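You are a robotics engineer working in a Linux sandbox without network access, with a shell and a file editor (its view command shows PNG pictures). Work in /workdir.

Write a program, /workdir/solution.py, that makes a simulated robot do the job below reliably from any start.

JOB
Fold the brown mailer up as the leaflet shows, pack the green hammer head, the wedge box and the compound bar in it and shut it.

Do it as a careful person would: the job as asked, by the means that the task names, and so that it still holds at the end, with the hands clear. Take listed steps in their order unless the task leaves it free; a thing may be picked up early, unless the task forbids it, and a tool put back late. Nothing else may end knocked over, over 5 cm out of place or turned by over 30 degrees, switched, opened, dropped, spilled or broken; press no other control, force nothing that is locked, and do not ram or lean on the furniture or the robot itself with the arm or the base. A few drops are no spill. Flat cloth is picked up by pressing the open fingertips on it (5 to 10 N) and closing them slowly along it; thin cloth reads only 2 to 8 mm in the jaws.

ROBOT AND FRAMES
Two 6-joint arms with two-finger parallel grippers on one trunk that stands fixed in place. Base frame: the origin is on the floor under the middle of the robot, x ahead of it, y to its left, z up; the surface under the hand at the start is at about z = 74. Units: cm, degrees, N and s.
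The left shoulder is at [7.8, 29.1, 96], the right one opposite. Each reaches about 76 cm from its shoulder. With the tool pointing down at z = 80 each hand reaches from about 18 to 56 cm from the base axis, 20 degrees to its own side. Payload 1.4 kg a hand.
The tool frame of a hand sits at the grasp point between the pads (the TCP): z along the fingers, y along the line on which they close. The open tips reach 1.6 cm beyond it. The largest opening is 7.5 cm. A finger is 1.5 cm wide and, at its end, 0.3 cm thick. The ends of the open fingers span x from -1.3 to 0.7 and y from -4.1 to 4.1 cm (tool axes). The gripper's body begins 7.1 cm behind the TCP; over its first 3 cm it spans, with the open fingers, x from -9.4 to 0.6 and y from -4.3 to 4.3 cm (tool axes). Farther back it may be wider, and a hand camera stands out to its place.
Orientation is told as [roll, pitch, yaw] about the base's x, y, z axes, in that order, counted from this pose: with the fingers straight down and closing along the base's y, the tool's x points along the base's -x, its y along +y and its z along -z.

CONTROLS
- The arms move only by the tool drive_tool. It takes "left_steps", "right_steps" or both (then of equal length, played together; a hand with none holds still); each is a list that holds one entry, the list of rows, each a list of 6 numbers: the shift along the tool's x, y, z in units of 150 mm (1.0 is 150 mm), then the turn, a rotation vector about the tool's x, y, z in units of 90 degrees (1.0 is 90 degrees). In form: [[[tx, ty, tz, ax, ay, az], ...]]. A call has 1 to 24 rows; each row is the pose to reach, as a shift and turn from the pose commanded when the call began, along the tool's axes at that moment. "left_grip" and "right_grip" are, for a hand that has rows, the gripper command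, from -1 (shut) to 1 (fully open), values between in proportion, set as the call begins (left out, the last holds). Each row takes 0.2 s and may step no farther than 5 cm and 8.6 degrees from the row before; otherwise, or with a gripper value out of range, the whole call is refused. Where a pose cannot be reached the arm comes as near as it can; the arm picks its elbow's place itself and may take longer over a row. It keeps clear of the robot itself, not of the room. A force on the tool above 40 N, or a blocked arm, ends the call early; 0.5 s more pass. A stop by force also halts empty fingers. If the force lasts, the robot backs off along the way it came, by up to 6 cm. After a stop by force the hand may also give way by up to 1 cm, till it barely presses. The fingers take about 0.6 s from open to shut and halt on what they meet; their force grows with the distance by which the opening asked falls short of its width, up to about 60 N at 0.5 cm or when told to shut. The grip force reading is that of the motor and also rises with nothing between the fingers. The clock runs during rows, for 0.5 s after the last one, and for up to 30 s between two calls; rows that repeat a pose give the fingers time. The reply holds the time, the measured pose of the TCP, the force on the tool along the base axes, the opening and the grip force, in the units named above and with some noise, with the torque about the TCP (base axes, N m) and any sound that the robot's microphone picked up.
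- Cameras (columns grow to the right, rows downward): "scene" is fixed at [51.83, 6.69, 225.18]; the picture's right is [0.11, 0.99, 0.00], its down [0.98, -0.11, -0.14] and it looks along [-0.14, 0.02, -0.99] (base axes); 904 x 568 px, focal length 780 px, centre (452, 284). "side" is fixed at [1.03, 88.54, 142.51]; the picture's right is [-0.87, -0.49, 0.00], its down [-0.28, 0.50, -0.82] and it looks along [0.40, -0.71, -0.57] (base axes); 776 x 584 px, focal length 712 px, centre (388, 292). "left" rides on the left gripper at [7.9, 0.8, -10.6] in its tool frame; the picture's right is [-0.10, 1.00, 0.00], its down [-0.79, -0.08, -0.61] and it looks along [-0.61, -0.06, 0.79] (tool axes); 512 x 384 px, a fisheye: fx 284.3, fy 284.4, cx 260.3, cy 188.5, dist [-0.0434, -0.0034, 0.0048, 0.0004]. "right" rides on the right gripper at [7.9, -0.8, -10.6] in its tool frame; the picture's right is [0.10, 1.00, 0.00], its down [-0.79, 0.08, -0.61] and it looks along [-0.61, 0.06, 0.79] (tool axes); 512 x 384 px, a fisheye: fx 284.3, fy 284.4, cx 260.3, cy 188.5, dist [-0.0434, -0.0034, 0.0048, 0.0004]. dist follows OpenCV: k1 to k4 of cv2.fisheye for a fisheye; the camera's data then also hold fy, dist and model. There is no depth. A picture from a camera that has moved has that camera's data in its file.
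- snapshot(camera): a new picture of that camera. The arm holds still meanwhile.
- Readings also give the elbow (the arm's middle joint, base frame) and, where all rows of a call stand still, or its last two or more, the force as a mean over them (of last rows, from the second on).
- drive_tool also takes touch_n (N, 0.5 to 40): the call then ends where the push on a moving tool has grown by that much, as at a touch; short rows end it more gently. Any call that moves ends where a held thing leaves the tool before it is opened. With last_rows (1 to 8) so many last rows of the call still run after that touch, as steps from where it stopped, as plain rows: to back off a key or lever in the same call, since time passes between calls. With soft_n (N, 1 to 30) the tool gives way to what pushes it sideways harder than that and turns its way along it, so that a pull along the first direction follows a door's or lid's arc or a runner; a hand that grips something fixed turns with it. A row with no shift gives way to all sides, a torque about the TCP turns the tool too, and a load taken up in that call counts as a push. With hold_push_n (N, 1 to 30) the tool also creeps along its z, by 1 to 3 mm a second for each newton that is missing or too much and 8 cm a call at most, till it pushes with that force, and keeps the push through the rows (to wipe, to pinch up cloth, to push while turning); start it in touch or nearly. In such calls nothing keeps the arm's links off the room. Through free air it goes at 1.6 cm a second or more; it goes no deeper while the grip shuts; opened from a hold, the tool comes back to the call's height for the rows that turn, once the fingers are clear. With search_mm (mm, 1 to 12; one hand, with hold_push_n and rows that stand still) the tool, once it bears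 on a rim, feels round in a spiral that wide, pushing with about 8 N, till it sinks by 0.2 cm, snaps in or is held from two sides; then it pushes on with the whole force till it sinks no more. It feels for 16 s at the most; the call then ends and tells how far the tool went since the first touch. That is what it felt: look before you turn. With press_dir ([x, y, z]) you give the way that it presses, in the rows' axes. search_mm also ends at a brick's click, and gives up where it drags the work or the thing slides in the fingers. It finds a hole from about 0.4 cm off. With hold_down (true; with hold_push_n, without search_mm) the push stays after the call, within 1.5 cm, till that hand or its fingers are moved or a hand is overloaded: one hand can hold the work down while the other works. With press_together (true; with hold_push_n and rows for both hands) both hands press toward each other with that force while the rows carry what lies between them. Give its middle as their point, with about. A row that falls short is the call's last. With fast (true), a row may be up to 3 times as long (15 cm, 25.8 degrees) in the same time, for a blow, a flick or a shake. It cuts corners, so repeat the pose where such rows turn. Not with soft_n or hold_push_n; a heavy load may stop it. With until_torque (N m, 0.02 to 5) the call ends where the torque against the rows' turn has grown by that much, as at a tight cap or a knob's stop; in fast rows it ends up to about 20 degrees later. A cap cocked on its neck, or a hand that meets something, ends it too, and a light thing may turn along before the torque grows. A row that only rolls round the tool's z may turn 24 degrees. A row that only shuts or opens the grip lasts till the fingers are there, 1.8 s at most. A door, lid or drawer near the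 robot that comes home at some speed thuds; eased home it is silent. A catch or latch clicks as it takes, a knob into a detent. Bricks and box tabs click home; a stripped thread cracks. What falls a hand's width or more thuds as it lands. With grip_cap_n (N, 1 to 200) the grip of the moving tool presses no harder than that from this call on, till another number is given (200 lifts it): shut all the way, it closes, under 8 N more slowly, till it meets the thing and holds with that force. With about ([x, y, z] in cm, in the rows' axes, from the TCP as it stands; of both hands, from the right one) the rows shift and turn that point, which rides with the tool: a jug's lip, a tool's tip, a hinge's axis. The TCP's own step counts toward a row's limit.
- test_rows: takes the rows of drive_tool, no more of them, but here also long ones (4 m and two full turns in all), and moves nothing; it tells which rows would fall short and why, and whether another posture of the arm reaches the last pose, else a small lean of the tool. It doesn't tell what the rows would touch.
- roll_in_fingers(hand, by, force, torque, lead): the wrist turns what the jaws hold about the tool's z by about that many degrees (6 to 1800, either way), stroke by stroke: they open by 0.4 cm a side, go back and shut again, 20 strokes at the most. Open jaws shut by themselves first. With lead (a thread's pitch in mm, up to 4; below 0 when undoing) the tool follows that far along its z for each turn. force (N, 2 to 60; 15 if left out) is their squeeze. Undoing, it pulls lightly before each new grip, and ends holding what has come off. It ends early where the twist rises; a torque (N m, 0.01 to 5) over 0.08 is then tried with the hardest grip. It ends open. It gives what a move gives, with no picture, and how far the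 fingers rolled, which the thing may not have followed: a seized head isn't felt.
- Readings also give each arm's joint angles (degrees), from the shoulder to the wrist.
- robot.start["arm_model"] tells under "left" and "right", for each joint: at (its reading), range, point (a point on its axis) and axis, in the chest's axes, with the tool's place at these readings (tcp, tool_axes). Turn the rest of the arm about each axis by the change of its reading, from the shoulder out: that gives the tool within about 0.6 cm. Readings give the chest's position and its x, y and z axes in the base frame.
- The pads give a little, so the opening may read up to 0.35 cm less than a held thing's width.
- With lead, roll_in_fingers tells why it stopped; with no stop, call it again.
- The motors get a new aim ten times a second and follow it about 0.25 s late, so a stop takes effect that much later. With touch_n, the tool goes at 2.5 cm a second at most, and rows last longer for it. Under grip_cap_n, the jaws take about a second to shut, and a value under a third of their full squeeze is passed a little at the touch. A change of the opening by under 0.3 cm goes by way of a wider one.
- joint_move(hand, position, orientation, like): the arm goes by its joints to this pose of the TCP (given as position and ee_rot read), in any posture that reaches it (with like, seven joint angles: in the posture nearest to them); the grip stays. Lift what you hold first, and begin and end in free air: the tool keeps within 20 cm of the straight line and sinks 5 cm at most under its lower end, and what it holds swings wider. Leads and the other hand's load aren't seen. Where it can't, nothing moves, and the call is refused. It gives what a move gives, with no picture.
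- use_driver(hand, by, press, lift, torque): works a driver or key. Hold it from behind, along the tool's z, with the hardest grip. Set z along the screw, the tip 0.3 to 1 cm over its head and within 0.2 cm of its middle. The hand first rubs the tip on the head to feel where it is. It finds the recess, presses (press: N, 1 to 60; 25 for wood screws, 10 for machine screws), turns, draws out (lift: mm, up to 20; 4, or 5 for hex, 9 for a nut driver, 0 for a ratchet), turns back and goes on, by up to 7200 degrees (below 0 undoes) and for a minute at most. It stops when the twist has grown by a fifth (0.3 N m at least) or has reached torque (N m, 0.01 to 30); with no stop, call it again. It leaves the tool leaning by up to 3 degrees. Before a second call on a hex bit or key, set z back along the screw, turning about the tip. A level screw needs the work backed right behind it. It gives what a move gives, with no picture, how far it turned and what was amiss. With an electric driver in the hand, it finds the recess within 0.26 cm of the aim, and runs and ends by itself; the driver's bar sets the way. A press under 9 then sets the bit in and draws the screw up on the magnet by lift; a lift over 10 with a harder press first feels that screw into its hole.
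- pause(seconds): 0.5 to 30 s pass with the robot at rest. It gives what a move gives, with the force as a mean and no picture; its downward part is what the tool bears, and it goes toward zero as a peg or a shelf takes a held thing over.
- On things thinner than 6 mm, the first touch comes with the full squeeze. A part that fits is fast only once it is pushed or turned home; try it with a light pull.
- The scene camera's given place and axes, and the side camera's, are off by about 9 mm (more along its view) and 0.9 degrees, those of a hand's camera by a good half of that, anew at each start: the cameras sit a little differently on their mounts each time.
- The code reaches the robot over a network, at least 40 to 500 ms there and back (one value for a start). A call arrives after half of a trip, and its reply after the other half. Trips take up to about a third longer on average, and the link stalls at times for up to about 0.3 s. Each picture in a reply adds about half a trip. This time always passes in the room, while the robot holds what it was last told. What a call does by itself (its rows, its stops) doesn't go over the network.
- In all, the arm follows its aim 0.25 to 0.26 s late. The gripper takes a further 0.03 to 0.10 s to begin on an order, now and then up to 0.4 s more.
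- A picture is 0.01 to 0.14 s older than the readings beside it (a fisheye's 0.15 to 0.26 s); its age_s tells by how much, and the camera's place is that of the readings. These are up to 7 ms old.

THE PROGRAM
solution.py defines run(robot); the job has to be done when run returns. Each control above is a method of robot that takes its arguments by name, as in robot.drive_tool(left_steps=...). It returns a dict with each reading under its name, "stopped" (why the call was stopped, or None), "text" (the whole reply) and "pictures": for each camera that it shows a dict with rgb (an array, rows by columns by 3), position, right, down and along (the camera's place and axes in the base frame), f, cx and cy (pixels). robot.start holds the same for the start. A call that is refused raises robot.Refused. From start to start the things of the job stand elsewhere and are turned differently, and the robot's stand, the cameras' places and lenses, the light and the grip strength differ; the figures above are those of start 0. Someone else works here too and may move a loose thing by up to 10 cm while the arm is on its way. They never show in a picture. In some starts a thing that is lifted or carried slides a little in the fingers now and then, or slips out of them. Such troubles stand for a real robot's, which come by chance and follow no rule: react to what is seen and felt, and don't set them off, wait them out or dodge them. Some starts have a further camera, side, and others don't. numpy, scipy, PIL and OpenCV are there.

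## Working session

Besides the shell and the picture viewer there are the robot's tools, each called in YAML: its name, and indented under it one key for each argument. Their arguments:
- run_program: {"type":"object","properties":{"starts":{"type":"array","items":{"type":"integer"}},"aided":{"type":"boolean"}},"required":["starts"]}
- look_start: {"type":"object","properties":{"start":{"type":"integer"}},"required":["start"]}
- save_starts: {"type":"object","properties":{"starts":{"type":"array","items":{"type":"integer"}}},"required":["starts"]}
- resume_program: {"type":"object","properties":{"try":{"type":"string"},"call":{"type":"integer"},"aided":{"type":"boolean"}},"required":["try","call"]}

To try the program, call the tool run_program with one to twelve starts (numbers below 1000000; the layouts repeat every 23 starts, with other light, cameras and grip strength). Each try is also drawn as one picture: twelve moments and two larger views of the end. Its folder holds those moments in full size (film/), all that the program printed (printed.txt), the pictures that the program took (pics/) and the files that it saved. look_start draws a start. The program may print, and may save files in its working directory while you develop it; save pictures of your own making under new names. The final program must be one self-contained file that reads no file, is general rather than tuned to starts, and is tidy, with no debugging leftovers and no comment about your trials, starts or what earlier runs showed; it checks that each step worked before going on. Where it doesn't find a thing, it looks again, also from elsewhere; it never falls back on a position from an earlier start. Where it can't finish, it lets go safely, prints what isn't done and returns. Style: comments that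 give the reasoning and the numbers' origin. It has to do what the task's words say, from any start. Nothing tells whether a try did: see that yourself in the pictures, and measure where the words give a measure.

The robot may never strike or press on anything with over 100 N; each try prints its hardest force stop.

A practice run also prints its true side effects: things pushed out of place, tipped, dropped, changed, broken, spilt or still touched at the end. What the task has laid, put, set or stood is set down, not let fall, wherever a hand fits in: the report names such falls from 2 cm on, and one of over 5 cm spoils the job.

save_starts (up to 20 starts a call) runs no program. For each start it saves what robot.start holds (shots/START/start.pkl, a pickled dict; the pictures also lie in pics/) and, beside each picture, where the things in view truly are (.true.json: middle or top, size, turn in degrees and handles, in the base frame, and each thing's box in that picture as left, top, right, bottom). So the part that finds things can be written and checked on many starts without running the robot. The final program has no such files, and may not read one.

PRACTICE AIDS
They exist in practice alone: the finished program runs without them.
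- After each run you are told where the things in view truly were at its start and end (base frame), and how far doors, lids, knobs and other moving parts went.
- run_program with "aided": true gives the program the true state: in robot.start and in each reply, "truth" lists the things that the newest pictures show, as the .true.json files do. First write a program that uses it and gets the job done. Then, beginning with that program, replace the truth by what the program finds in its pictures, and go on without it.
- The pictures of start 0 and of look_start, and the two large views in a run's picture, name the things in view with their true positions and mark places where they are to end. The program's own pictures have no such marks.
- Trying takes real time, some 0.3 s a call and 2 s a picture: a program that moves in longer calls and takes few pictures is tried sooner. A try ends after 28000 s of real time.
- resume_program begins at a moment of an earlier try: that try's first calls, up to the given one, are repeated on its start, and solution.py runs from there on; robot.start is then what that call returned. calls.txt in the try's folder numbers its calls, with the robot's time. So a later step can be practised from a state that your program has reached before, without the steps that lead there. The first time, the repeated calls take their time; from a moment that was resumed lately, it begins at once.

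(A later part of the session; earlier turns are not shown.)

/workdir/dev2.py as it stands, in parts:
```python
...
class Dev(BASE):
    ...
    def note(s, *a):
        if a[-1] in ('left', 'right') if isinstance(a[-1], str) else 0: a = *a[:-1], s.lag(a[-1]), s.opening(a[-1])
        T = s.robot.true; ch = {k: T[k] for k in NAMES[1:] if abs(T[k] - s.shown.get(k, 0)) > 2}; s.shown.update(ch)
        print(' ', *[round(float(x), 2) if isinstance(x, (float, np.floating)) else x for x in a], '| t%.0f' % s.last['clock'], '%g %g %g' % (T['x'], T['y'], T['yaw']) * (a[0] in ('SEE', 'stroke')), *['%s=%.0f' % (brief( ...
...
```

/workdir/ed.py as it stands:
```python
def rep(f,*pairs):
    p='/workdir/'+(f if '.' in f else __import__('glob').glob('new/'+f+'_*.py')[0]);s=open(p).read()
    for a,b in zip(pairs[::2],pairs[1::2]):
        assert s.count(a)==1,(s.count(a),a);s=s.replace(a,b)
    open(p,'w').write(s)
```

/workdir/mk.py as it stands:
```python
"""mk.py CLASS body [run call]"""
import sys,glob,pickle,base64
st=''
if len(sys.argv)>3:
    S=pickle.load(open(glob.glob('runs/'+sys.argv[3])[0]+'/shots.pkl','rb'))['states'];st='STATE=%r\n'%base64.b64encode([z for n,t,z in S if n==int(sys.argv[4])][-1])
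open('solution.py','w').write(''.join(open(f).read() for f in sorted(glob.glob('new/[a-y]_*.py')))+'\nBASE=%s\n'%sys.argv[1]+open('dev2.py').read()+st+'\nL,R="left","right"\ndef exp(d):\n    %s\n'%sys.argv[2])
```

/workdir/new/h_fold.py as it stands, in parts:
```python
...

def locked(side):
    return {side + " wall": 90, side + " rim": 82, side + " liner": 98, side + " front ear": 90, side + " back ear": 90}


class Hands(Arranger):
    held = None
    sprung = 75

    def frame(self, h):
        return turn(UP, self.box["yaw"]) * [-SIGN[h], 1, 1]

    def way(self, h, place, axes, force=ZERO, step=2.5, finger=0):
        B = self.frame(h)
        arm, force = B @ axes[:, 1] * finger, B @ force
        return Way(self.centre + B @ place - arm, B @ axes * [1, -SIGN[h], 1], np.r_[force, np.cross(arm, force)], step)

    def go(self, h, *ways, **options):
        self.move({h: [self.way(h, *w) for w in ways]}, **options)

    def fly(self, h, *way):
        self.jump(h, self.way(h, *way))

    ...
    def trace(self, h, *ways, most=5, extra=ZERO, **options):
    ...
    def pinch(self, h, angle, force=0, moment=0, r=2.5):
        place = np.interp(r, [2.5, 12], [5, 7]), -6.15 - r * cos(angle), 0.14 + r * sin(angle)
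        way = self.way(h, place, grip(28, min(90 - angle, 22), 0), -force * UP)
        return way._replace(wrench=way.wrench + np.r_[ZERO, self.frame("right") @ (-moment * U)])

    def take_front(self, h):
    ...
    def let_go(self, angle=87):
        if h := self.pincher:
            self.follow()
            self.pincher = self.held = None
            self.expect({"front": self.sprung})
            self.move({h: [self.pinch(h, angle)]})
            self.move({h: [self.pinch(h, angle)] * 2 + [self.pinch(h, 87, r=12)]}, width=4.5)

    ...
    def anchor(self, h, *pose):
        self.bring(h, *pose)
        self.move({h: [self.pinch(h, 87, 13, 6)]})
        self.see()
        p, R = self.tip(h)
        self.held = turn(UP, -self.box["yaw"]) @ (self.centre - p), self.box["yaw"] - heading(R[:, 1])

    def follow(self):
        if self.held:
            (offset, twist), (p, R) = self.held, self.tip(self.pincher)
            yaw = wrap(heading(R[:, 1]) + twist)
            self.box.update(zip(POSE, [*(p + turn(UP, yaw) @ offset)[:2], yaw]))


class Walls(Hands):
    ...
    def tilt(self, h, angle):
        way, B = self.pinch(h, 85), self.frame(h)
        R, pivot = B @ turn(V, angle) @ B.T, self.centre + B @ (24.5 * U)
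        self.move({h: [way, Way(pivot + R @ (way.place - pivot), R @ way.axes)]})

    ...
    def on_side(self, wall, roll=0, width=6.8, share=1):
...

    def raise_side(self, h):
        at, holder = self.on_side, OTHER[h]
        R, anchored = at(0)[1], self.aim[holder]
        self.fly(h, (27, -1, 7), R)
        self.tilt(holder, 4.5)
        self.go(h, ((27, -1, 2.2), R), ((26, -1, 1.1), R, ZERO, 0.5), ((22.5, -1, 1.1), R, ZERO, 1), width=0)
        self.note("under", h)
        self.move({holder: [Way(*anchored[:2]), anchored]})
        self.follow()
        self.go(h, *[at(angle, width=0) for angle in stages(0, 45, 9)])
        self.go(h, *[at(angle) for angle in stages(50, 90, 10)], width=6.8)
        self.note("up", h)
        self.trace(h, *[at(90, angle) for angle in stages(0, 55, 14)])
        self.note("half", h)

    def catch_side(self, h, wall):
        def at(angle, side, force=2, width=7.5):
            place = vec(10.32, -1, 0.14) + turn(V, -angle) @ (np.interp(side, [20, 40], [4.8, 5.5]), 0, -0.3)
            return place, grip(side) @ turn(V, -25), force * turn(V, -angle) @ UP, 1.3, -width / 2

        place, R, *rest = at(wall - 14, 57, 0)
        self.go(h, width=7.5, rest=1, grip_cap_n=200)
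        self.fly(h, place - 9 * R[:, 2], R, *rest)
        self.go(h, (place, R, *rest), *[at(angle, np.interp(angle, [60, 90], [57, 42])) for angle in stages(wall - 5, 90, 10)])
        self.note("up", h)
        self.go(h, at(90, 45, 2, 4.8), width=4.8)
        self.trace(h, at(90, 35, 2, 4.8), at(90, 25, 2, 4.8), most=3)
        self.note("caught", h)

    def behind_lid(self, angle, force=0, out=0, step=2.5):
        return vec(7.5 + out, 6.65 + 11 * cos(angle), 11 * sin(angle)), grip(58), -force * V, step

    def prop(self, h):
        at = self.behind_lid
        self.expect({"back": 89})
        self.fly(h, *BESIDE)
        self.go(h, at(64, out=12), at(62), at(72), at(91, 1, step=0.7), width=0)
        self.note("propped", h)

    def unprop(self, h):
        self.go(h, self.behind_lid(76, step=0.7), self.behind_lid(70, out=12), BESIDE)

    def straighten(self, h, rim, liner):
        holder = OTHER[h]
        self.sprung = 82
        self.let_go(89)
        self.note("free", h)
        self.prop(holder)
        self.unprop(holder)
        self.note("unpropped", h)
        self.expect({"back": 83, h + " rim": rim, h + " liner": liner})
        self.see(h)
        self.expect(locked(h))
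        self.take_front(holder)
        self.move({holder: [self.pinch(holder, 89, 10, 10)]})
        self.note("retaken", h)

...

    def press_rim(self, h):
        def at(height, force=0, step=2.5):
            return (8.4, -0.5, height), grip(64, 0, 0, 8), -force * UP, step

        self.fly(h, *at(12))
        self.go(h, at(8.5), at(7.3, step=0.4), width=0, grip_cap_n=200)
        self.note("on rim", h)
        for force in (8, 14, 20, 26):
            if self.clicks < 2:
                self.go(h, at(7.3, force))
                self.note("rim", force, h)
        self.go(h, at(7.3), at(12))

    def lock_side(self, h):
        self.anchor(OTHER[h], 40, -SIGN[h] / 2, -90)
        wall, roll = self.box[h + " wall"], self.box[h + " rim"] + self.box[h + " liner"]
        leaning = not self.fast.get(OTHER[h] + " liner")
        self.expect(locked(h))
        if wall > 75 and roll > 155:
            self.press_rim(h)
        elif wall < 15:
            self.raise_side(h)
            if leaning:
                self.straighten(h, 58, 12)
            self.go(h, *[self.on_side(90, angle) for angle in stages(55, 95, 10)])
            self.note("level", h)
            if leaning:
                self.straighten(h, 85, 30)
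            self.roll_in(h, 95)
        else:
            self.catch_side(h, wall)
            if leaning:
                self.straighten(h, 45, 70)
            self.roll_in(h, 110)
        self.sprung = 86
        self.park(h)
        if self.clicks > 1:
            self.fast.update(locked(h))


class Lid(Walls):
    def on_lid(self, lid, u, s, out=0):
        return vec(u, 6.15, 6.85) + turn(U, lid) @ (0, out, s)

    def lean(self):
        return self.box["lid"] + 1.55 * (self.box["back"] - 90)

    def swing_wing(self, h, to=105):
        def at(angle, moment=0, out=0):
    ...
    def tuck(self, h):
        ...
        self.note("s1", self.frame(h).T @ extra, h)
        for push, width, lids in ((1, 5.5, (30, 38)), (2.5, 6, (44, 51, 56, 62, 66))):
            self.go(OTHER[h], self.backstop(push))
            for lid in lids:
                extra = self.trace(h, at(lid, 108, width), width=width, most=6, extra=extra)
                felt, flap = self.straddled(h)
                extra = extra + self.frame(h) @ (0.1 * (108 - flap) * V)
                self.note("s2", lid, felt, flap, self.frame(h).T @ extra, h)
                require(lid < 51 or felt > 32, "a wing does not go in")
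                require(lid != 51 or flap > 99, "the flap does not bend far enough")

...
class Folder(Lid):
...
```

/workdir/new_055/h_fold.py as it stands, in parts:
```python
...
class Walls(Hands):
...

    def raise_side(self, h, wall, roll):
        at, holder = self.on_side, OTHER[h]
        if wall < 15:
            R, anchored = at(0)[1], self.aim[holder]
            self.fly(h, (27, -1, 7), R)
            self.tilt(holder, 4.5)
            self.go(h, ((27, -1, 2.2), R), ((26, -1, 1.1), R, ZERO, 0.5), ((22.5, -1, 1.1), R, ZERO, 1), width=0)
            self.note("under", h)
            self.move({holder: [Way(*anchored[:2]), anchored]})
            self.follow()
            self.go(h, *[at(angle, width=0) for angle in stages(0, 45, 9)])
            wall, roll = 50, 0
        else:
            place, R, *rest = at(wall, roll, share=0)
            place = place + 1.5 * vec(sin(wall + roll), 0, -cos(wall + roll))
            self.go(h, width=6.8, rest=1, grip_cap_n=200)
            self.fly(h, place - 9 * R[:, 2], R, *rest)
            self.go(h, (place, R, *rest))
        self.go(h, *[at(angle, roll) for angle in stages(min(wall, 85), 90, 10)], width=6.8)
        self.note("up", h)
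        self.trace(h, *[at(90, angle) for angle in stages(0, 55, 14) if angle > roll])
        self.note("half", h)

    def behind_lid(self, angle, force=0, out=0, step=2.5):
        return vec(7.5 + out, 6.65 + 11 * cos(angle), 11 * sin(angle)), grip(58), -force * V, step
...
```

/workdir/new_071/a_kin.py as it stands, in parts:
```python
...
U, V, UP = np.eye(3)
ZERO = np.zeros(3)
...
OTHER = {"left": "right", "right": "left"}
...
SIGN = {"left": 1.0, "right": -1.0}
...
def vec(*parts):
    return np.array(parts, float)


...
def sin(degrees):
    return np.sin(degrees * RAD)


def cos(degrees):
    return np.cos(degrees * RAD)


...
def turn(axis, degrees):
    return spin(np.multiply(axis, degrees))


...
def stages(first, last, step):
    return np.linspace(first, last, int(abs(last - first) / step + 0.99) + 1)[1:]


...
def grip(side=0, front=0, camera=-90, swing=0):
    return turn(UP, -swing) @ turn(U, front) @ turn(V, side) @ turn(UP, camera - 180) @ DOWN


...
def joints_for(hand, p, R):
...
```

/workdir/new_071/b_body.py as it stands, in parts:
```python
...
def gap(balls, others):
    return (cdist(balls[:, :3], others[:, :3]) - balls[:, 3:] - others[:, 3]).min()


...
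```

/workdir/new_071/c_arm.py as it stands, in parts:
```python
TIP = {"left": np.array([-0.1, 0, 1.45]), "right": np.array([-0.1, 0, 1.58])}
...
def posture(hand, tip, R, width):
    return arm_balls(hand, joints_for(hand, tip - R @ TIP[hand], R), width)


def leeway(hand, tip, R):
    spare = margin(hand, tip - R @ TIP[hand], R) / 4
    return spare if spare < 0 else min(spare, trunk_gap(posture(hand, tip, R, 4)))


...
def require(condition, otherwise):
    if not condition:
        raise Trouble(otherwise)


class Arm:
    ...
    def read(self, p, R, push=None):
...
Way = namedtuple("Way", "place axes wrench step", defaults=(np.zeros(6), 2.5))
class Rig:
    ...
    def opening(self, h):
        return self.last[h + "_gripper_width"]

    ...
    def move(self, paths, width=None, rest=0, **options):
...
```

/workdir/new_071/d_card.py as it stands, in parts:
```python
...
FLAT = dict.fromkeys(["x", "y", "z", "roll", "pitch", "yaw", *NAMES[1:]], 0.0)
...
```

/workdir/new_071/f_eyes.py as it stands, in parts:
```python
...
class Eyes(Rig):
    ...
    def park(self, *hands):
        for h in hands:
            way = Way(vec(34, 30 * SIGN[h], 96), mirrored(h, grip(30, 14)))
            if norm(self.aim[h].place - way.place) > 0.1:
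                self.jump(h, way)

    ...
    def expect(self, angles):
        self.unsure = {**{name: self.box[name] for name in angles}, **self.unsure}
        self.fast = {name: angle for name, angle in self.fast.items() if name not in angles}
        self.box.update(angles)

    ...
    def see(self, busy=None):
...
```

```bash
cd /workdir; cat > /tmp/k.py <<'E'
import glob,numpy as np
exec(''.join(open(f).read() for f in sorted(glob.glob('new/[a-y]_*.py'))))
d=Folder.__new__(Folder)
def dist(h,w):
    p=w.place-w.axes@TIP[h]; q=joints_for(h,p,w.axes); return None if q is None else q.round(0)
for x in (37,38.5,40.5):
    d.box={**FLAT,'x':x,'y':0,'yaw':-90}
    print(x,[dist('left',d.way('left',*d.behind_lid(a,out=o))) for a,o in ((64,12),(64,9),(62,0))])
    for side in (0,-10,-20):
        w=d.way('right',(9.3,-1,7.1),grip(side)@turn(V,-25),ZERO,1,-1.6)
        print('   ',side,dist('right',w),round(gap(posture('right',*w[:2],3.2),posture('left',*d.pinch('left',89)[:2],0)),1))
    print('   leeway',[round(leeway('right',*d.way('right',*d.on_side(a,b))[:2]),1) for a,b in ((0,0),(45,0),(90,0),(90,55),(90,95),(90,180))],round(leeway('left',*d.pinch('left',89)[:2]),1), round(leeway('right',*d.way('right',(27,-1,1),d.on_side(0)[1])[:2]),1))
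E
python3 /tmp/k.py; grep -A32 -m1 '^#.* shut' runs/071_start14/notes.txt | cut -c1-150;  grep -A22 -m1 '^#.* pack' runs/071_start18/notes.txt | cut -c1-150
```

```text
37 [array([ -6.,  59.,  65.,  65.,  32., -11.]), array([-2., 56., 70., 57., 32., -4.]), array([ 9., 54., 76., 37., 33., 16.])]
    0 [ 40.  20. 118.  22. 106.  38.] 2.7
    -10 [ 44.  26. 110.  31. 114.  39.] -1.2
    -20 [ 47.  33. 101.  42. 121.  42.] -4.9
   leeway [np.float64(7.4), np.float64(4.6), np.float64(4.3), np.float64(4.3), np.float64(4.3), np.float64(4.3)] 10.0 7.4
38.5 [array([ -6.,  63.,  57.,  69.,  32., -11.]), array([-2., 60., 63., 61., 32., -4.]), array([ 8., 57., 69., 40., 33., 16.])]
    0 [ 39.  22. 115.  22. 105.  36.] 3.0
    -10 [ 43.  28. 107.  32. 114.  38.] -0.8
    -20 [ 46.  35.  98.  42. 121.  40.] -4.6
   leeway [np.float64(7.5), np.float64(6.1), np.float64(5.8), np.float64(5.8), np.float64(5.8), np.float64(5.8)] 11.5 7.9
40.5 [array([ -5.,  70.,  44.,  75.,  32., -10.]), array([-2., 66., 51., 66., 32., -4.]), array([ 8., 63., 59., 46., 33., 15.])]
    0 [ 37.  25. 111.  23. 105.  34.] 3.4
    -10 [ 41.  31. 103.  32. 113.  36.] -0.4
    -20 [ 44.  38.  94.  42. 121.  38.] -4.3
   leeway [np.float64(7.5), np.float64(8.1), np.float64(7.8), np.float64(7.8), np.float64(7.8), np.float64(7.8)] 13.5 7.8
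#622 shut
  s1 [0.6 0.4 1.2] [-0.1  0.3  0.2] 7.24 | t674 
  s1 [0.8 0.6 1.7] [-0.   0.4  0.3] 5.51 | t675 
  s2 30 25.36 103.13 [0.4 1.1 1.3] [-0.2 -0.  -0.1] 5.52 | t677 
  s2 38 28.38 113.68 [ 0.1 -0.6  1.6] [-0.3 -1.  -0.1] 5.51 | t678 
  s2 44 27.04 119.3 [-0.1 -3.5  1.8] [-0.1 -1.7 -0.4] 5.99 | t681 
  s2 51 34.53 118.08 [-0.4 -6.   1.6] [ 0.  -1.5 -0.7] 5.99 | t682 
  s2 56 40.64 116.72 [-0.5 -6.8  0.9] [ 0.1 -1.3 -0.8] 6.01 | t682 
  s2 62 46.74 115.76 [-0.9 -6.7 -0.2] [ 0.1 -1.1 -0.9] 6.02 | t683 
  s2 66 51.18 115.44 [-1.2 -6.5 -1.3] [ 0.1 -1.  -1. ] 6.02 | t684 
   >> stopped in row 3 (right hand): the held thing left the tool; the commanded pose is now the measured one
  s4 [ 0.1 -2.6 -0.9] 6.0 | t689 
  s5 [ 0.4 -4.  -1. ] 7.49 | t691 
  SEE 83 0.96 | t697 35.8 -5 -96 li=16 fl=75
#654 close
#654 shut
  s1 [0.2 0.1 0.5] [-0.1 -0.2  0.2] 7.21 | t709 
  s1 [ 0.2 -0.4  0.8] [ 0.  -0.4 -0. ] 5.5 | t710 
  s2 30 24.21 104.69 [-0.1 -0.2  0.4] [-0.1 -0.2 -0.1] 5.5 | t712 
  s2 38 34.05 105.97 [-0.3 -0.4  0.6] [-0.1 -0.2  0. ] 5.51 | t713 
  s2 44 37.57 108.17 [-0.6 -0.8  0.3] [-0.1 -0.4 -0.1] 5.96 | t715 
  s2 51 46.48 107.41 [-0.5 -1.3  0.9] [-0.1 -0.3  0. ] 6.01 | t716 
  s2 56 51.76 106.23 [-0.5 -1.5  1.2] [-0.  -0.2 -0. ] 6.01 | t717 
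  s2 62 57.87 105.66 [-0.5 -1.6  1.3] [-0.  -0.2 -0. ] 6.01 | t717 
  s2 66 61.22 106.47 [-0.7 -1.7  1.1] [-0.1 -0.2 -0.1] 6.01 | t718 
  s4 [-0.3  0.6  1.1] 5.96 | t719 
  s5 [-0.4 -0.1  0.3] 7.44 | t721 
  SEE 84 0.96 | t728 35.6 -5.1 -96 ba=91 li=90 fl=89
#448 pack green hammer head
  close green hammer head 0.79 38.0 42.15 87.0 | t587 
  got 0.0 | t594 
Trouble with the step 'pack the green hammer head': the fingers closed to 0.0 cm on the green hammer head.
  seek green hammer head None 0.64 46.4 45.2 87.0 | t600 
  SEE 65 0.96 | t600 39.3 -0.9 -88
#465 pack green hammer head
  close green hammer head 0.8 46.65 45.45 90.0 | t608 
  got 2.21 | t614 
  over [-0.3  0.5  0.4] 2.21 | t621 
  inside green hammer head 0.82 39.22 4.31 0.0 | t627 
  SEE 68 0.96 | t631 39.3 -0.9 -88
#484 pack wedge box
  close wedge box 0.85 39.75 -46.75 153.0 | t636 
  got 3.94 | t642 
  over [ 0.1  0.2 -0.2] 3.94 | t650 
  inside wedge box 0.85 39.71 -0.44 3.0 | t656 
  SEE 71 0.95 | t660 39.3 -0.9 -88
#503 pack compound bar
  close compound bar 0.86 30.0 -45.5 108.0 | t665 
  got 3.13 | t671 
   >> stopped in row 9 (right hand): the held thing left the tool; the commanded pose is now the measured one
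Trouble with the step 'pack the compound bar': stopped in row 9 (right hand): the held thing left the tool; the commanded pose is now the measured one
```

```bash
cd /workdir; python3 mk.py Folder "peek(d);d.clicks=0;d.lock_side(R);d.see()" 071_start22 353
```

```text
(no output)
```

resume_program:
  try: "071_start22"
  call: 353
  aided: true

```text
start 22: the program ran to its end; ended at 472 s after 138 calls; force stops 0; side effects: post box front is still touched; picture: runs/072_start22/film.png
truly, at the start (base frame, cm): brown mailer middle [32.6, 18.2, 74.1], turned -125.0 degrees; green hammer head middle [46.8, 49.6, 75.1], turned -29.0 degrees; brown mailer inside top [32.9, 18.0, 74.3], turned -125.0 degrees; wedge box middle [27.3, -20.2, 74.9], turned -135.0 degrees; compound bar middle [56.7, -9.2, 74.9], turned -151.0 degrees; brown mailer left front ear middle [32.1, 34.0, 74.1], turned to -0.0 degrees (shut 90.0, open 0.0); brown mailer left wall top middle [42.5, 32.5, 74.1], turned to 0.0 degrees (shut 90.0, open 0.0); brown mailer left outer wall middle [40.4, 29.5, 74.1], turned to 0.0 degrees (shut 90.0, open 0.0); brown mailer right inner wall middle [20.6, 0.9, 74.1], turned to 0.0 degrees (shut 90.0, open 0.0); brown mailer right back ear middle [33.0, 2.4, 74.1], turned to 0.0 degrees (shut 90.0, open 0.0); brown mailer right wall top middle [22.7, 3.9, 74.1], turned to 0.0 degrees (shut 90.0, open 0.0); brown mailer left inner wall middle [44.5, 35.5, 74.1], turned to 0.0 degrees (shut 90.0, open 0.0); brown mailer right outer wall middle [24.8, 6.9, 74.1], turned to 0.0 degrees (shut 90.0, open 0.0); brown mailer right lid wing middle [41.5, -2.2, 74.1], turned to 0.0 degrees (shut 90.0, open 0.0); brown mailer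 front wall middle [24.8, 23.6, 74.1], turned to 0.0 degrees (shut 90.0, open 0.0); brown mailer left back ear middle [47.5, 23.4, 74.1], turned to 0.0 degrees (shut 90.0, open 0.0)
truly, at the end (base frame, cm): brown mailer middle [40.3, 1.0, 74.1], turned -85.0 degrees; green hammer head middle [46.8, 49.6, 75.1], turned -29.0 degrees; brown mailer inside top [40.7, 1.1, 74.3], turned -85.0 degrees; wedge box middle [40.2, -39.8, 74.9], turned 163.0 degrees; compound bar middle [52.2, -39.7, 74.9], turned 168.0 degrees; brown mailer left front ear middle [35.9, 11.2, 77.5], turned to 78.5 degrees (shut 90.0, open 0.0); brown mailer front wall middle [34.1, 0.5, 77.5], turned to 88.1 degrees (shut 90.0, open 0.0); brown mailer left outer wall middle [39.2, 14.7, 74.2], turned to 0.1 degrees (shut 90.0, open 0.0); brown mailer left back ear middle [43.2, 12.0, 77.6], turned to 75.3 degrees (shut 90.0, open 0.0); brown mailer left wall top middle [38.8, 18.4, 74.2], turned to 0.6 degrees (shut 90.0, open 0.0); brown mailer back wall middle [46.8, 1.6, 77.5], turned to 83.9 degrees (shut 90.0, open 0.0); brown mailer left inner wall middle [38.5, 22.0, 74.2], turned to 0.3 degrees (shut 90.0, open 0.0); brown mailer right inner wall middle [41.2, -8.6, 77.7], turned to 99.0 degrees (shut 90.0, open 0.0); brown mailer left lid wing middle [46.7, 13.3, 86.8], turned to 1.4 degrees (shut 90.0, open 0.0); brown mailer lid middle [47.7, 1.7, 86.8], turned to 0.8 degrees (shut 90.0, open 0.0); brown mailer right wall top middle [41.2, -8.9, 80.9], turned to 80.3 degrees (shut 90.0, open 0.0)
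truly, parts that move: brown mailer left front ear turns from 90 (shut) to 0 (open) degrees: -0 at the start, -3.6 to 149.1 on the way, 78.5 at the end; brown mailer left wall top turns from 90 (shut) to 0 (open) degrees: 0 at the start, -0.1 to 0.8 on the way, 0.6 at the end; brown mailer left outer wall turns from 90 (shut) to 0 (open) degrees: 0 at the start, -0.1 to 3.4 on the way, 0.1 at the end; brown mailer right inner wall turns from 90 (shut) to 0 (open) degrees: 0 at the start, 0 to 106.9 on the way, 99 at the end; brown mailer right back ear turns from 90 (shut) to 0 (open) degrees: 0 at the start, -8 to 143.9 on the way, 89.5 at the end; brown mailer right wall top turns from 90 (shut) to 0 (open) degrees: 0 at the start, -0.1 to 99.3 on the way, 80.3 at the end; brown mailer left inner wall turns from 90 (shut) to 0 (open) degrees: 0 at the start, 0 to 0.4 on the way, 0.3 at the end; brown mailer right outer wall turns from 90 (shut) to 0 (open) degrees: 0 at the start, 0 to 90.4 on the way, 89.6 at the end
  SEE 22 0.95 !fr 99.3 | t470 40.3 1 -85
```

```bash
cd /workdir; cat $(ls -d runs/* | tail -1)/notes.txt
```

```text
  SEE 0 0.96 !fr 92.1 | t382 40.7 0.3 -89 fr=86 ba=69 Rfe=80 Rbe=75 Lfe=79 Lbe=76
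  under [-0.2  0.1  0.2] 0.01 | t389  fr=82 Lw=3
  up [ 0.4  0.2 -0.1] 6.77 | t396  fr=87 Rfe=89 Rbe=88 Rw=86 Rr=7 Rl=6 Lw=1
      stale: back
  half [-0.3  0.4  0.1] 6.79 | t400  Rbe=95 Rw=90 Rr=37 Rl=14
      stale: back
  free [-0.3  0.4  0.2] 6.78 | t404  fr=81 Rl=11
  propped [-0.   0.3  0.2] 0.0 | t410  ba=90 Rbe=90
      stale: front
  unpropped [-0.3  0.4  0.2] 6.79 | t414  ba=86
  SEE 8 0.91 !Rr 46.0 | t416 40.4 1 -86
  retaken [-0.4  0.4  0.3] 6.79 | t426  fr=88 Rl=9
      stale: back
  level [-0.6  0.8  0.8] 6.79 | t428  Rr=94 Rl=14
      stale: back
  free [-0.6  0.8  0.8] 6.79 | t432  fr=85
  propped [-0.2  0.2  0.2] 0.01 | t438  ba=91 Rr=97 Rl=12
  unpropped [-0.6  0.9  0.8] 6.76 | t442  ba=86
  SEE 15 0.94 !Rw 144.0 !Rr 84.7 !Rl 29.9 | t444 40.1 1 -85
  retaken [-0.6  1.   0.9] 6.76 | t454  fr=88
  128 [-0.4  0.9  0.7] 4.8 | t457  Rr=99 Rl=36
  down [-0.5  1.2  0.8] 4.01 | t460  Rl=57
  shut [-0.2  0.9 -0.2] 0.84 | t462  Rr=73 Rl=107
   >> heard: click, click
  pressed 8 [-0.1  1.  -0.2] 0.91 | t464  Rr=80 Rl=100
  SEE 22 0.95 !fr 99.3 | t470 40.3 1 -85
```

```bash
cd /workdir; cat > /tmp/e.py <<'E'
from ed import rep
s=open('new/h_fold.py').read()
a=s.index('    def straighten(self'); b=s.index('    def press_rim(')
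s=s[:a]+'''    def straighten(self, h):
        holder = OTHER[h]
        if self.fast.get(holder + " liner"):
            return
        self.sprung = 82
        self.let_go(89)
        self.note("free", h)
        self.prop(holder)
        self.unprop(holder)
        self.note("unpropped", h)
        self.see(h)
        self.take_front(holder)
        self.move({holder: [self.pinch(holder, 89, 10, 10)]})
        self.note("retaken", h)

    def crease_rim(self, h):
        def at(force, lean=10):
            return (8.6, -1, 7.1), grip(lean) @ turn(V, -25), vec(-2.5, 0, -force), 1, -1.25

        def level(width):
            place, _, *rest = self.on_side(90, 80, width, 0.7)
            return place, at(0, 3)[1], *rest

        self.go(h, self.on_side(90, 60, 2.5), width=2.5)
        self.note("two", h)
        self.go(h, at(9, 18))
        self.note("crease 9", h)
        self.go(h, at(14))
        self.note("crease 14", h)
        self.go(h, at(18))
        self.note("crease 18", h)
        self.go(h, level(2.5))
        self.note("back", h)
        self.go(h, level(6), self.on_side(90, 95, 6), width=6)
        self.note("level", h)

    def roll_in(self, h, first):
        at = self.on_side
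        self.trace(h, *[at(90, angle, 4.8) for angle in stages(first, 128, 11)], width=4.8)
        self.note("128", h)
        self.trace(h, at(90, 143, 4), at(90, 150, 4), width=4)
        self.note("down", h)

    def latch(self, h):
        def drag(*efforts):
            for squeeze, force in efforts:
                if self.clicks < 2:
                    self.move({h: [Way(place - 0.2 * UP, R, np.r_[-force * UP, ZERO])]}, width=0, grip_cap_n=squeeze)
                    self.note("pressed", force, h)
            self.move({h: [Way(place, R)]})

        at = self.on_side
        self.expect(locked(h))
        self.go(h, at(90, 160, 2.8), at(90, 170, 1.8), at(90, 180, 1), width=0, grip_cap_n=200, rest=3)
        self.note("shut", h)
        place, R = self.aim[h][:2]
        if 0.6 < self.opening(h) < 1.4:
            drag((10, 8), (10, 14))
            if self.clicks < 2:
                self.straighten(h)
                drag((14, 14), (14, 21), (20, 28))
        self.move({h: [Way(place, R), Way(place, R), Way(place + 9 * UP, R)]}, width=6, grip_cap_n=200)

'''+s[b:]
a=s.index('    def lock_side(self'); b=s.index('class Lid(Walls)')
s=s[:a]+'''    def lock_side(self, h):
        self.anchor(OTHER[h], 38, -SIGN[h] / 2, -90)
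        wall, roll = self.box[h + " wall"], self.box[h + " rim"] + self.box[h + " liner"]
        if wall > 75 and roll > 155:
            self.press_rim(h)
        else:
            if roll < 50:
                self.expect(locked(h, 42, 10))
                self.raise_side(h, wall, roll)
                self.straighten(h)
                self.crease_rim(h)
                self.roll_in(h, 95)
            else:
                self.expect(locked(h, 45, 110))
                self.catch_side(h, wall)
                self.roll_in(h, 110)
                self.straighten(h)
            self.latch(h)
        self.sprung = 86
        self.park(h)
        if self.clicks > 1:
            self.fast.update(locked(h))


'''+s[b:]
a=s.index('    def raise_side(self'); b=s.index('    def catch_side(')
s=s[:a]+'''    def raise_side(self, h, wall, roll):
        at, holder = self.on_side, OTHER[h]
        if wall < 15:
            R, anchored = at(0)[1], self.aim[holder]
            self.fly(h, (27, -1, 7), R)
            self.tilt(holder, 4.5)
            self.go(h, ((27, -1, 2.2), R), ((26, -1, 1.1), R, ZERO, 0.5), ((22.5, -1, 1.1), R, ZERO, 1), width=0)
            self.note("under", h)
            self.move({holder: [Way(*anchored[:2]), anchored]})
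            self.follow()
            self.go(h, *[at(angle, width=0) for angle in stages(0, 45, 9)])
            wall, roll = 50, 0
        else:
            place, R, *rest = at(wall, roll, share=0)
            place = place + 1.5 * vec(sin(wall + roll), 0, -cos(wall + roll))
            self.go(h, width=6.8, rest=1, grip_cap_n=200)
            self.fly(h, place - 9 * R[:, 2], R, *rest)
            self.go(h, (place, R, *rest))
        self.go(h, *[at(angle, roll) for angle in stages(min(wall, 85), 90, 10)], width=6.8)
        self.note("up", h)
        self.trace(h, *[at(90, angle) for angle in stages(roll, 55, 14)])
        self.note("half", h)

'''+s[b:]
open('new/h_fold.py','w').write(s)
rep('h','''def locked(side):
    return {side + " wall": 90, side + " rim": 82, side + " liner": 98,''','''def locked(side, rim=82, liner=98):
    return {side + " wall": 90, side + " rim": rim, side + " liner": liner,''','require(lid < 51 or felt > 32,','require(lid < 51 or felt > 32 and flap < 116,','at(91, 1, step=0.7)','at(self.upright, 1, step=0.7)','    sprung = 75\n','    sprung = 75\n    upright = 91\n')
E
PYTHONPATH=. python3 /tmp/e.py; grep -h 's2 [56]' runs/071*/notes.txt runs/058*/notes.txt | awk '{print $2,$3,$4}' | sort -n | awk '{a[$1]=a[$1]" "int($2)"/"int($3)} END{for(k in a)print k,a[k]}'; python3 mk.py Folder "peek(d);d.clicks=0;d.upright=81;cr=d.crease_rim;d.crease_rim=lambda h:(setattr(d,'upright',91),cr(h));d.lock_side(R);d.see();d.clicks=0;d.press_rim(R);d.see()" 071_start22 353
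```

```text
51  34/118 40/113 41/113 41/112 41/109 41/111 42/112 42/111 43/113 43/113 46/107
56  40/116 42/115 47/111 47/112 48/110 48/110 48/110 49/111 49/110 50/108 51/106
62  46/115 49/114 54/110 55/109 56/110 56/107 56/108 57/105 57/107 58/106 59/104
66  51/115 54/112 59/108 60/107 60/109 61/106 61/106 61/107 61/106 63/105 63/105
```

resume_program:
  try: "071_start22"
  call: 353
  aided: true

```text
start 22: the program ran to its end; ended at 471 s after 164 calls; force stops 0; side effects: post box front is still touched; picture: runs/073_start22/film.png
truly, at the start (base frame, cm): brown mailer middle [32.6, 18.2, 74.1], turned -125.0 degrees; green hammer head middle [46.8, 49.6, 75.1], turned -29.0 degrees; brown mailer inside top [32.9, 18.0, 74.3], turned -125.0 degrees; wedge box middle [27.3, -20.2, 74.9], turned -135.0 degrees; compound bar middle [56.7, -9.2, 74.9], turned -151.0 degrees; brown mailer left front ear middle [32.1, 34.0, 74.1], turned to -0.0 degrees (shut 90.0, open 0.0); brown mailer left wall top middle [42.5, 32.5, 74.1], turned to 0.0 degrees (shut 90.0, open 0.0); brown mailer left outer wall middle [40.4, 29.5, 74.1], turned to 0.0 degrees (shut 90.0, open 0.0); brown mailer right inner wall middle [20.6, 0.9, 74.1], turned to 0.0 degrees (shut 90.0, open 0.0); brown mailer right back ear middle [33.0, 2.4, 74.1], turned to 0.0 degrees (shut 90.0, open 0.0); brown mailer right wall top middle [22.7, 3.9, 74.1], turned to 0.0 degrees (shut 90.0, open 0.0); brown mailer left inner wall middle [44.5, 35.5, 74.1], turned to 0.0 degrees (shut 90.0, open 0.0); brown mailer right outer wall middle [24.8, 6.9, 74.1], turned to 0.0 degrees (shut 90.0, open 0.0); brown mailer right lid wing middle [41.5, -2.2, 74.1], turned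 to 0.0 degrees (shut 90.0, open 0.0); brown mailer front wall middle [24.8, 23.6, 74.1], turned to 0.0 degrees (shut 90.0, open 0.0); brown mailer left back ear middle [47.5, 23.4, 74.1], turned to 0.0 degrees (shut 90.0, open 0.0)
truly, at the end (base frame, cm): brown mailer middle [38.7, 1.6, 74.1], turned -89.0 degrees; green hammer head middle [46.8, 49.6, 75.1], turned -29.0 degrees; brown mailer inside top [39.1, 1.6, 74.3], turned -89.0 degrees; wedge box middle [40.2, -39.8, 74.9], turned 163.0 degrees; compound bar middle [52.2, -39.7, 74.9], turned 168.0 degrees; brown mailer left front ear middle [34.8, 12.1, 77.5], turned to 78.6 degrees (shut 90.0, open 0.0); brown mailer front wall middle [32.4, 1.5, 77.5], turned to 88.1 degrees (shut 90.0, open 0.0); brown mailer left outer wall middle [38.3, 15.3, 74.2], turned to 0.1 degrees (shut 90.0, open 0.0); brown mailer left back ear middle [42.2, 12.4, 77.6], turned to 75.3 degrees (shut 90.0, open 0.0); brown mailer left wall top middle [38.2, 19.0, 74.2], turned to 0.6 degrees (shut 90.0, open 0.0); brown mailer back wall middle [45.1, 1.8, 77.5], turned to 84.6 degrees (shut 90.0, open 0.0); brown mailer right inner wall middle [38.9, -8.0, 77.5], turned to 89.2 degrees (shut 90.0, open 0.0); brown mailer left inner wall middle [38.1, 22.6, 74.2], turned to 0.2 degrees (shut 90.0, open 0.0); brown mailer lid middle [45.9, 1.8, 86.8], turned to 0.7 degrees (shut 90.0, open 0.0); brown mailer left lid wing middle [45.6, 13.5, 86.9], turned to 1.3 degrees (shut 90.0, open 0.0); brown mailer right wall top middle [38.9, -8.4, 80.9], turned to 90.2 degrees (shut 90.0, open 0.0)
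truly, parts that move: brown mailer left front ear turns from 90 (shut) to 0 (open) degrees: -0 at the start, -0 to 78.8 on the way, 78.6 at the end; brown mailer left wall top turns from 90 (shut) to 0 (open) degrees: 0 at the start, 0 to 0.8 on the way, 0.6 at the end; brown mailer left outer wall turns from 90 (shut) to 0 (open) degrees: 0 at the start, 0 to 3.5 on the way, 0.1 at the end; brown mailer right inner wall turns from 90 (shut) to 0 (open) degrees: 0 at the start, 0 to 109.4 on the way, 89.2 at the end; brown mailer right back ear turns from 90 (shut) to 0 (open) degrees: 0 at the start, 0 to 96 on the way, 89.5 at the end; brown mailer right wall top turns from 90 (shut) to 0 (open) degrees: 0 at the start, -0.1 to 96.4 on the way, 90.2 at the end; brown mailer left inner wall turns from 90 (shut) to 0 (open) degrees: 0 at the start, 0 to 0.3 on the way, 0.2 at the end; brown mailer right outer wall turns from 90 (shut) to 0 (open) degrees: 0 at the start, 0 to 90.4 on the way, 89.6 at the end
  SEE 28 0.93 !fr 97.0 !Rr 82.0 !Rl 98.0 | t470 38.7 1.6 -89
```

```bash
cd /workdir; grep -v stale $(ls -d runs/* | tail -1)/notes.txt
```

```text
  SEE 0 0.95 !fr 94.0 | t384 38.7 1.1 -89 fr=85 ba=69 Rfe=80 Rbe=75 Lfe=79 Lbe=76
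  under [-0.2  0.1  0.2] 0.0 | t391  fr=82 Lw=4
  up [ 0.4  0.2 -0.2] 6.77 | t398  fr=86 Rfe=89 Rbe=88 Rw=86 Rr=7 Rl=6 Lw=1
  half [-0.3  0.3  0.4] 6.81 | t402  Rbe=96 Rw=90 Rr=40 Rl=14
  free [-0.3  0.4  0.5] 6.8 | t406  fr=81 Rl=11
  propped [-0.1  0.3  0.1] 0.02 | t411  ba=84 Rbe=90 Rr=42
  unpropped [-0.4  0.4  0.5] 6.81 | t415 
  SEE 8 0.96 | t417 38.4 1.6 -89
  retaken [-0.4  0.4  0.6] 6.81 | t426  fr=88
  two [-1.3  0.7  1.1] 2.51 | t428  Rr=51
  crease 9 [-1.5  0.7  0.3] 2.48 | t430  Rbe=93 Rr=70
  crease 14 [-1.5  0.8  0.5] 2.49 | t432  Rr=78
  crease 18 [-1.5  0.9  0.5] 2.49 | t433 
  back [-0.7  0.7  0.5] 2.55 | t435  Rl=9
  level [0.1 0.7 0.8] 6.03 | t437  Rbe=89 Rr=89 Rl=18
  128 [-0.7  0.9  0.7] 4.84 | t441  Rr=94 Rl=45
  down [-0.4  1.2  0.8] 4.05 | t444  Rr=96 Rl=61
  shut [-0.2  0.9 -0.3] 0.83 | t447  Rr=71 Rl=109
   >> heard: click, click
  pressed 8 [-0.2  1.  -0.2] 0.91 | t449  Rr=80 Rl=100
  SEE 21 0.93 !fr 97.0 | t454 38.7 1.6 -89
  on rim [-0.  -0.  -0.2] 0.0 | t459 
  rim 8 [-0.3  0.1  0.2] 0.0 | t461 
  rim 14 [-0.3  0.2  0.4] 0.0 | t462 
  rim 20 [-0.4  0.4  0.8] 0.0 | t464  Rr=89 Rl=91
  rim 26 [-0.3  0.8  1.3] 0.0 | t466 
  SEE 28 0.93 !fr 97.0 !Rr 82.0 !Rl 98.0 | t470 38.7 1.6 -89
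```

```bash
cd /workdir; ls; wc -l new/*; cat mk.py; cat dev2.py; cat sm.py; cat ed.py
```

```text
cal1.pkl
cal1.py
cal2.py
cal3.py
cal4.pkl
cal4.py
dev2.py
dry.py
dry2.py
e4.py
ed.py
ev.py
fake.py
fit.py
ft.py
kin2.py
lg.py
load.py
mk.py
mk0.py
mont.py
new
new_050
new_052
new_055
new_071
old
pics
plan.py
q1.py
q10.py
q11.py
q2.py
q3.py
q4.py
q5.py
q6.py
q7.py
q8.py
q9.py
runs
rv.py
selfmodel.pkl
shots
show.py
sm.py
solution.py
src
start0
t.py
t2.py
t3.py
t4.py
tools.py
twin.py
v
  132 new/a_kin.py
   49 new/b_body.py
  165 new/c_arm.py
   85 new/d_card.py
  194 new/e_view.py
  174 new/f_eyes.py
  237 new/g_layout.py
  675 new/h_fold.py
 1711 total
"""mk.py CLASS body [run call]"""
import sys,glob,pickle,base64
st=''
if len(sys.argv)>3:
    S=pickle.load(open(glob.glob('runs/'+sys.argv[3])[0]+'/shots.pkl','rb'))['states'];st='STATE=%r\n'%base64.b64encode([z for n,t,z in S if n==int(sys.argv[4])][-1])
open('solution.py','w').write(''.join(open(f).read() for f in sorted(glob.glob('new/[a-y]_*.py')))+'\nBASE=%s\n'%sys.argv[1]+open('dev2.py').read()+st+'\nL,R="left","right"\ndef exp(d):\n    %s\n'%sys.argv[2])


import pickle, traceback, zlib, base64
np.set_printoptions(precision=1, suppress=True, linewidth=200, legacy='1.25')
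NOTES = ['']; _print = print
LONG = {'front wall': 'front', 'back wall': 'back', 'lid': 'lid', 'tuck flap': 'flap'}
for _s in SIGN:
    LONG.update({f'{_s} {a}': f'{_s} {b}' for a, b in (('front ear', 'front ear'), ('back ear', 'back ear'), ('outer wall', 'wall'), ('wall top', 'rim'), ('inner wall', 'liner'), ('lid wing', 'wing'))})
def brief(n): return n[:2] if ' ' not in n else n[0].upper() + {'wall': 'w', 'rim': 'r', 'liner': 'l', 'wing': 'g', 'front ear': 'fe', 'back ear': 'be'}[n.split(' ', 1)[1]]
class Spy:
    def __init__(s, robot): s.r = robot; s.start = robot.start; s.Refused = robot.Refused; s.log = []; s.true = dict(FLAT); s.items = {}; s.pics = []; s.fresh = set()
    def __getattr__(s, name):
        def f(**kw):
            try: r = getattr(s.r, name)(**kw)
            except s.Refused as e: print('   REFUSED', name, str(e)[:200]); raise
            s.log.append((name, kw, {k: v for k, v in r.items() if k != 'pictures'}))
            for l in r['text'].split('\n'):
                if l and not l.startswith(('left_', 'right_', 'chest', 'clock', 'taken')) and 'joints allow' not in l and 'stops so far' not in l: print('   >>', l[:160])
            if name == 'snapshot':
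                s.pics.append(r['pictures'][kw['camera']])
                for t in r.get('truth', ()):
                    if t['name'] == 'brown mailer': s.true.update(x=t['centre'][0], y=t['centre'][1], z=t['centre'][2] - 74.1, yaw=t['yaw'], tilt=t['tilt']); s.fresh.add('x')
                    elif 'mailer' not in t['name']: s.items[t['name']] = (*t['centre'], t['yaw'], t['tilt'])
                    elif 'now' in t and t['name'][13:] in LONG: s.true[LONG[t['name'][13:]]] = t['now']; s.fresh.add(LONG[t['name'][13:]])
            return r
        return f
class Dev(BASE):
    def __init__(s, robot):
        if STATE:
            Rig.__init__(s, robot); s.__dict__.update(pickle.loads(zlib.decompress(base64.b64decode(STATE)))); s.aim = {h: Way(*w) for h, w in s.aim.items()}; robot.true.update(s.truth0)
            for h in SIGN: s.arm[h].fix = s.fix[h]
        else: super().__init__(robot)
        s.shots = []; s.shown = {}; s.states = []
    def shoot(s, *cameras):
        s.robot.fresh = set(); views = super().shoot(*cameras)
        pics = [{**p, 'rgb': cv2.imencode('.png', np.asarray(p['rgb'], np.uint8))[1]} for p in s.robot.pics[-len(cameras):]] if KEEP else [{**p, 'rgb': None} for p in s.robot.pics[-len(cameras):]]
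        s.robot.pics = []
        s.shots.append(dict(tag='/'.join(f.name for f in traceback.extract_stack()[-5:-1]), clock=s.last['clock'], call=len(s.robot.log), cams=cameras, pics=pics, poses=[(v.place, v.axes, v.cast) for v in views],
                            balls=np.vstack([s.balls(h) for h in SIGN]), box=dict(s.box), true=dict(s.robot.true), fresh=s.robot.fresh, items=dict(s.robot.items)))
        return views
    def gauge(s):
        T = s.robot.true; G = s.G; p = G[0] + turn(UP, G[2]) @ (vec(T['x'], T['y'], 0) - G[1])
        return {**{k: T[k] for k in NAMES[1:]}, 'x': p[0], 'y': p[1], 'yaw': T['yaw'] + G[2]}
    def calibrate(s, leans):
        super().calibrate(leans); T = s.robot.true
        s.turns = getattr(s, 'turns', []) + [wrap(s.box['yaw'] - T['yaw'])]
        s.G = s.centre, vec(T['x'], T['y'], 0), np.mean(s.turns)
    def see(s, *a):
        before, unsure = dict(s.box), dict(s.unsure)
        try: super().see(*a)
        finally: g = s.gauge(); s.shots[-1].update(box=before, unsure=unsure, gauge=g, seen=dict(s.box), used=1, fast=dict(s.fast))
        s.note('SEE', len(s.shots) - 1, s.cost, *['!%s %.1f' % (brief(k), s.box[k]) for k in g if (k in POSE or k in s.robot.fresh) and abs(wrap(s.box[k] - g[k])) > {'x': .5, 'y': .5, 'yaw': 2}.get(k, 5)])
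    def note(s, *a):
        if a[-1] in ('left', 'right') if isinstance(a[-1], str) else 0: a = *a[:-1], s.lag(a[-1]), s.opening(a[-1])
        T = s.robot.true; ch = {k: T[k] for k in NAMES[1:] if abs(T[k] - s.shown.get(k, 0)) > 2}; s.shown.update(ch)
        print(' ', *[round(float(x), 2) if isinstance(x, (float, np.floating)) else x for x in a], '| t%.0f' % s.last['clock'], '%g %g %g' % (T['x'], T['y'], T['yaw']) * (a[0] in ('SEE', 'stroke')), *['%s=%.0f' % (brief(k), v) for k, v in ch.items()])
    def keep(s, tag):
        d = {k: v for k, v in s.__dict__.items() if k not in ('robot', 'last', 'shots', 'states', 'shown', 'note', 'pack')}
        d.update(aim={h: tuple(w) for h, w in s.aim.items()}, sightings=[], arm=None, fix={h: s.arm[h].fix for h in SIGN}, truth0=dict(s.robot.true)); del d['arm']
        s.states.append((len(s.robot.log), tag, zlib.compress(pickle.dumps(d)))); print('#%d' % len(s.robot.log), tag)
    def attempt(s, action, *a):
        s.keep(' '.join([action.__name__, *map(str, a)])); return super().attempt(action, *a)
    def save(s):
        pickle.dump(dict(shots=s.shots, states=s.states, **{k: getattr(s, k, None) for k in ('placings', 'trusted', 'mount', 'cast', 'obstacles', 'brink', 'free', 'edge', 'things')}, fix={h: s.arm[h].fix for h in SIGN}), open('shots.pkl', 'wb'))
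KEEP = False; VISION = False; STATE = None
def run(robot):
    global print
    print = lambda *a: NOTES.append(' '.join(map(str, a)))
    spy = Spy(robot); d = Dev(spy)
    try: exp(d)
    except Exception as e: print('FAIL', getattr(d, 'goal', 0), repr(e)[:200], [(f.name, f.lineno) for f in traceback.extract_tb(e.__traceback__)][2:])
    finally: open('notes.txt', 'w').write('\n'.join(NOTES) + '\n'); _print(NOTES[-1]); d.save(); pickle.dump(spy.log, open('log.pkl', 'wb'))
def peek(d):
    note = d.note
    def f(*a): d.shoot(*d.fixed, *SIGN); note(*a); print("      stale:", *[k for k in ("front", "back") if k not in d.robot.fresh]) if {"front", "back"} - d.robot.fresh else 0
    d.note = f
"""sm.py RUN : the steps tried, troubles and oddities"""
import sys,glob,re
for d in sorted(glob.glob('runs/%s*'%sys.argv[1]),key=lambda d:int(d.split('start')[1])):
    L=open(d+'/notes.txt').read().split('\n');steps=[l.split(' ',1)[1] for l in L if l.startswith('#')]
    print('==',d[5:],'repeats:',[(s,steps.count(s)) for s in dict.fromkeys(steps) if steps.count(s)>1])
    for l in L:
        if l.startswith('#'): tag=l[:22]
        if re.search(r'Trouble|FAIL|again|!|REFUSED|>> (?!heard: click, click)',l): print('  ',tag,l[:170])
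def rep(f,*pairs):
    p='/workdir/'+(f if '.' in f else __import__('glob').glob('new/'+f+'_*.py')[0]);s=open(p).read()
    for a,b in zip(pairs[::2],pairs[1::2]):
        assert s.count(a)==1,(s.count(a),a);s=s.replace(a,b)
    open(p,'w').write(s)
```

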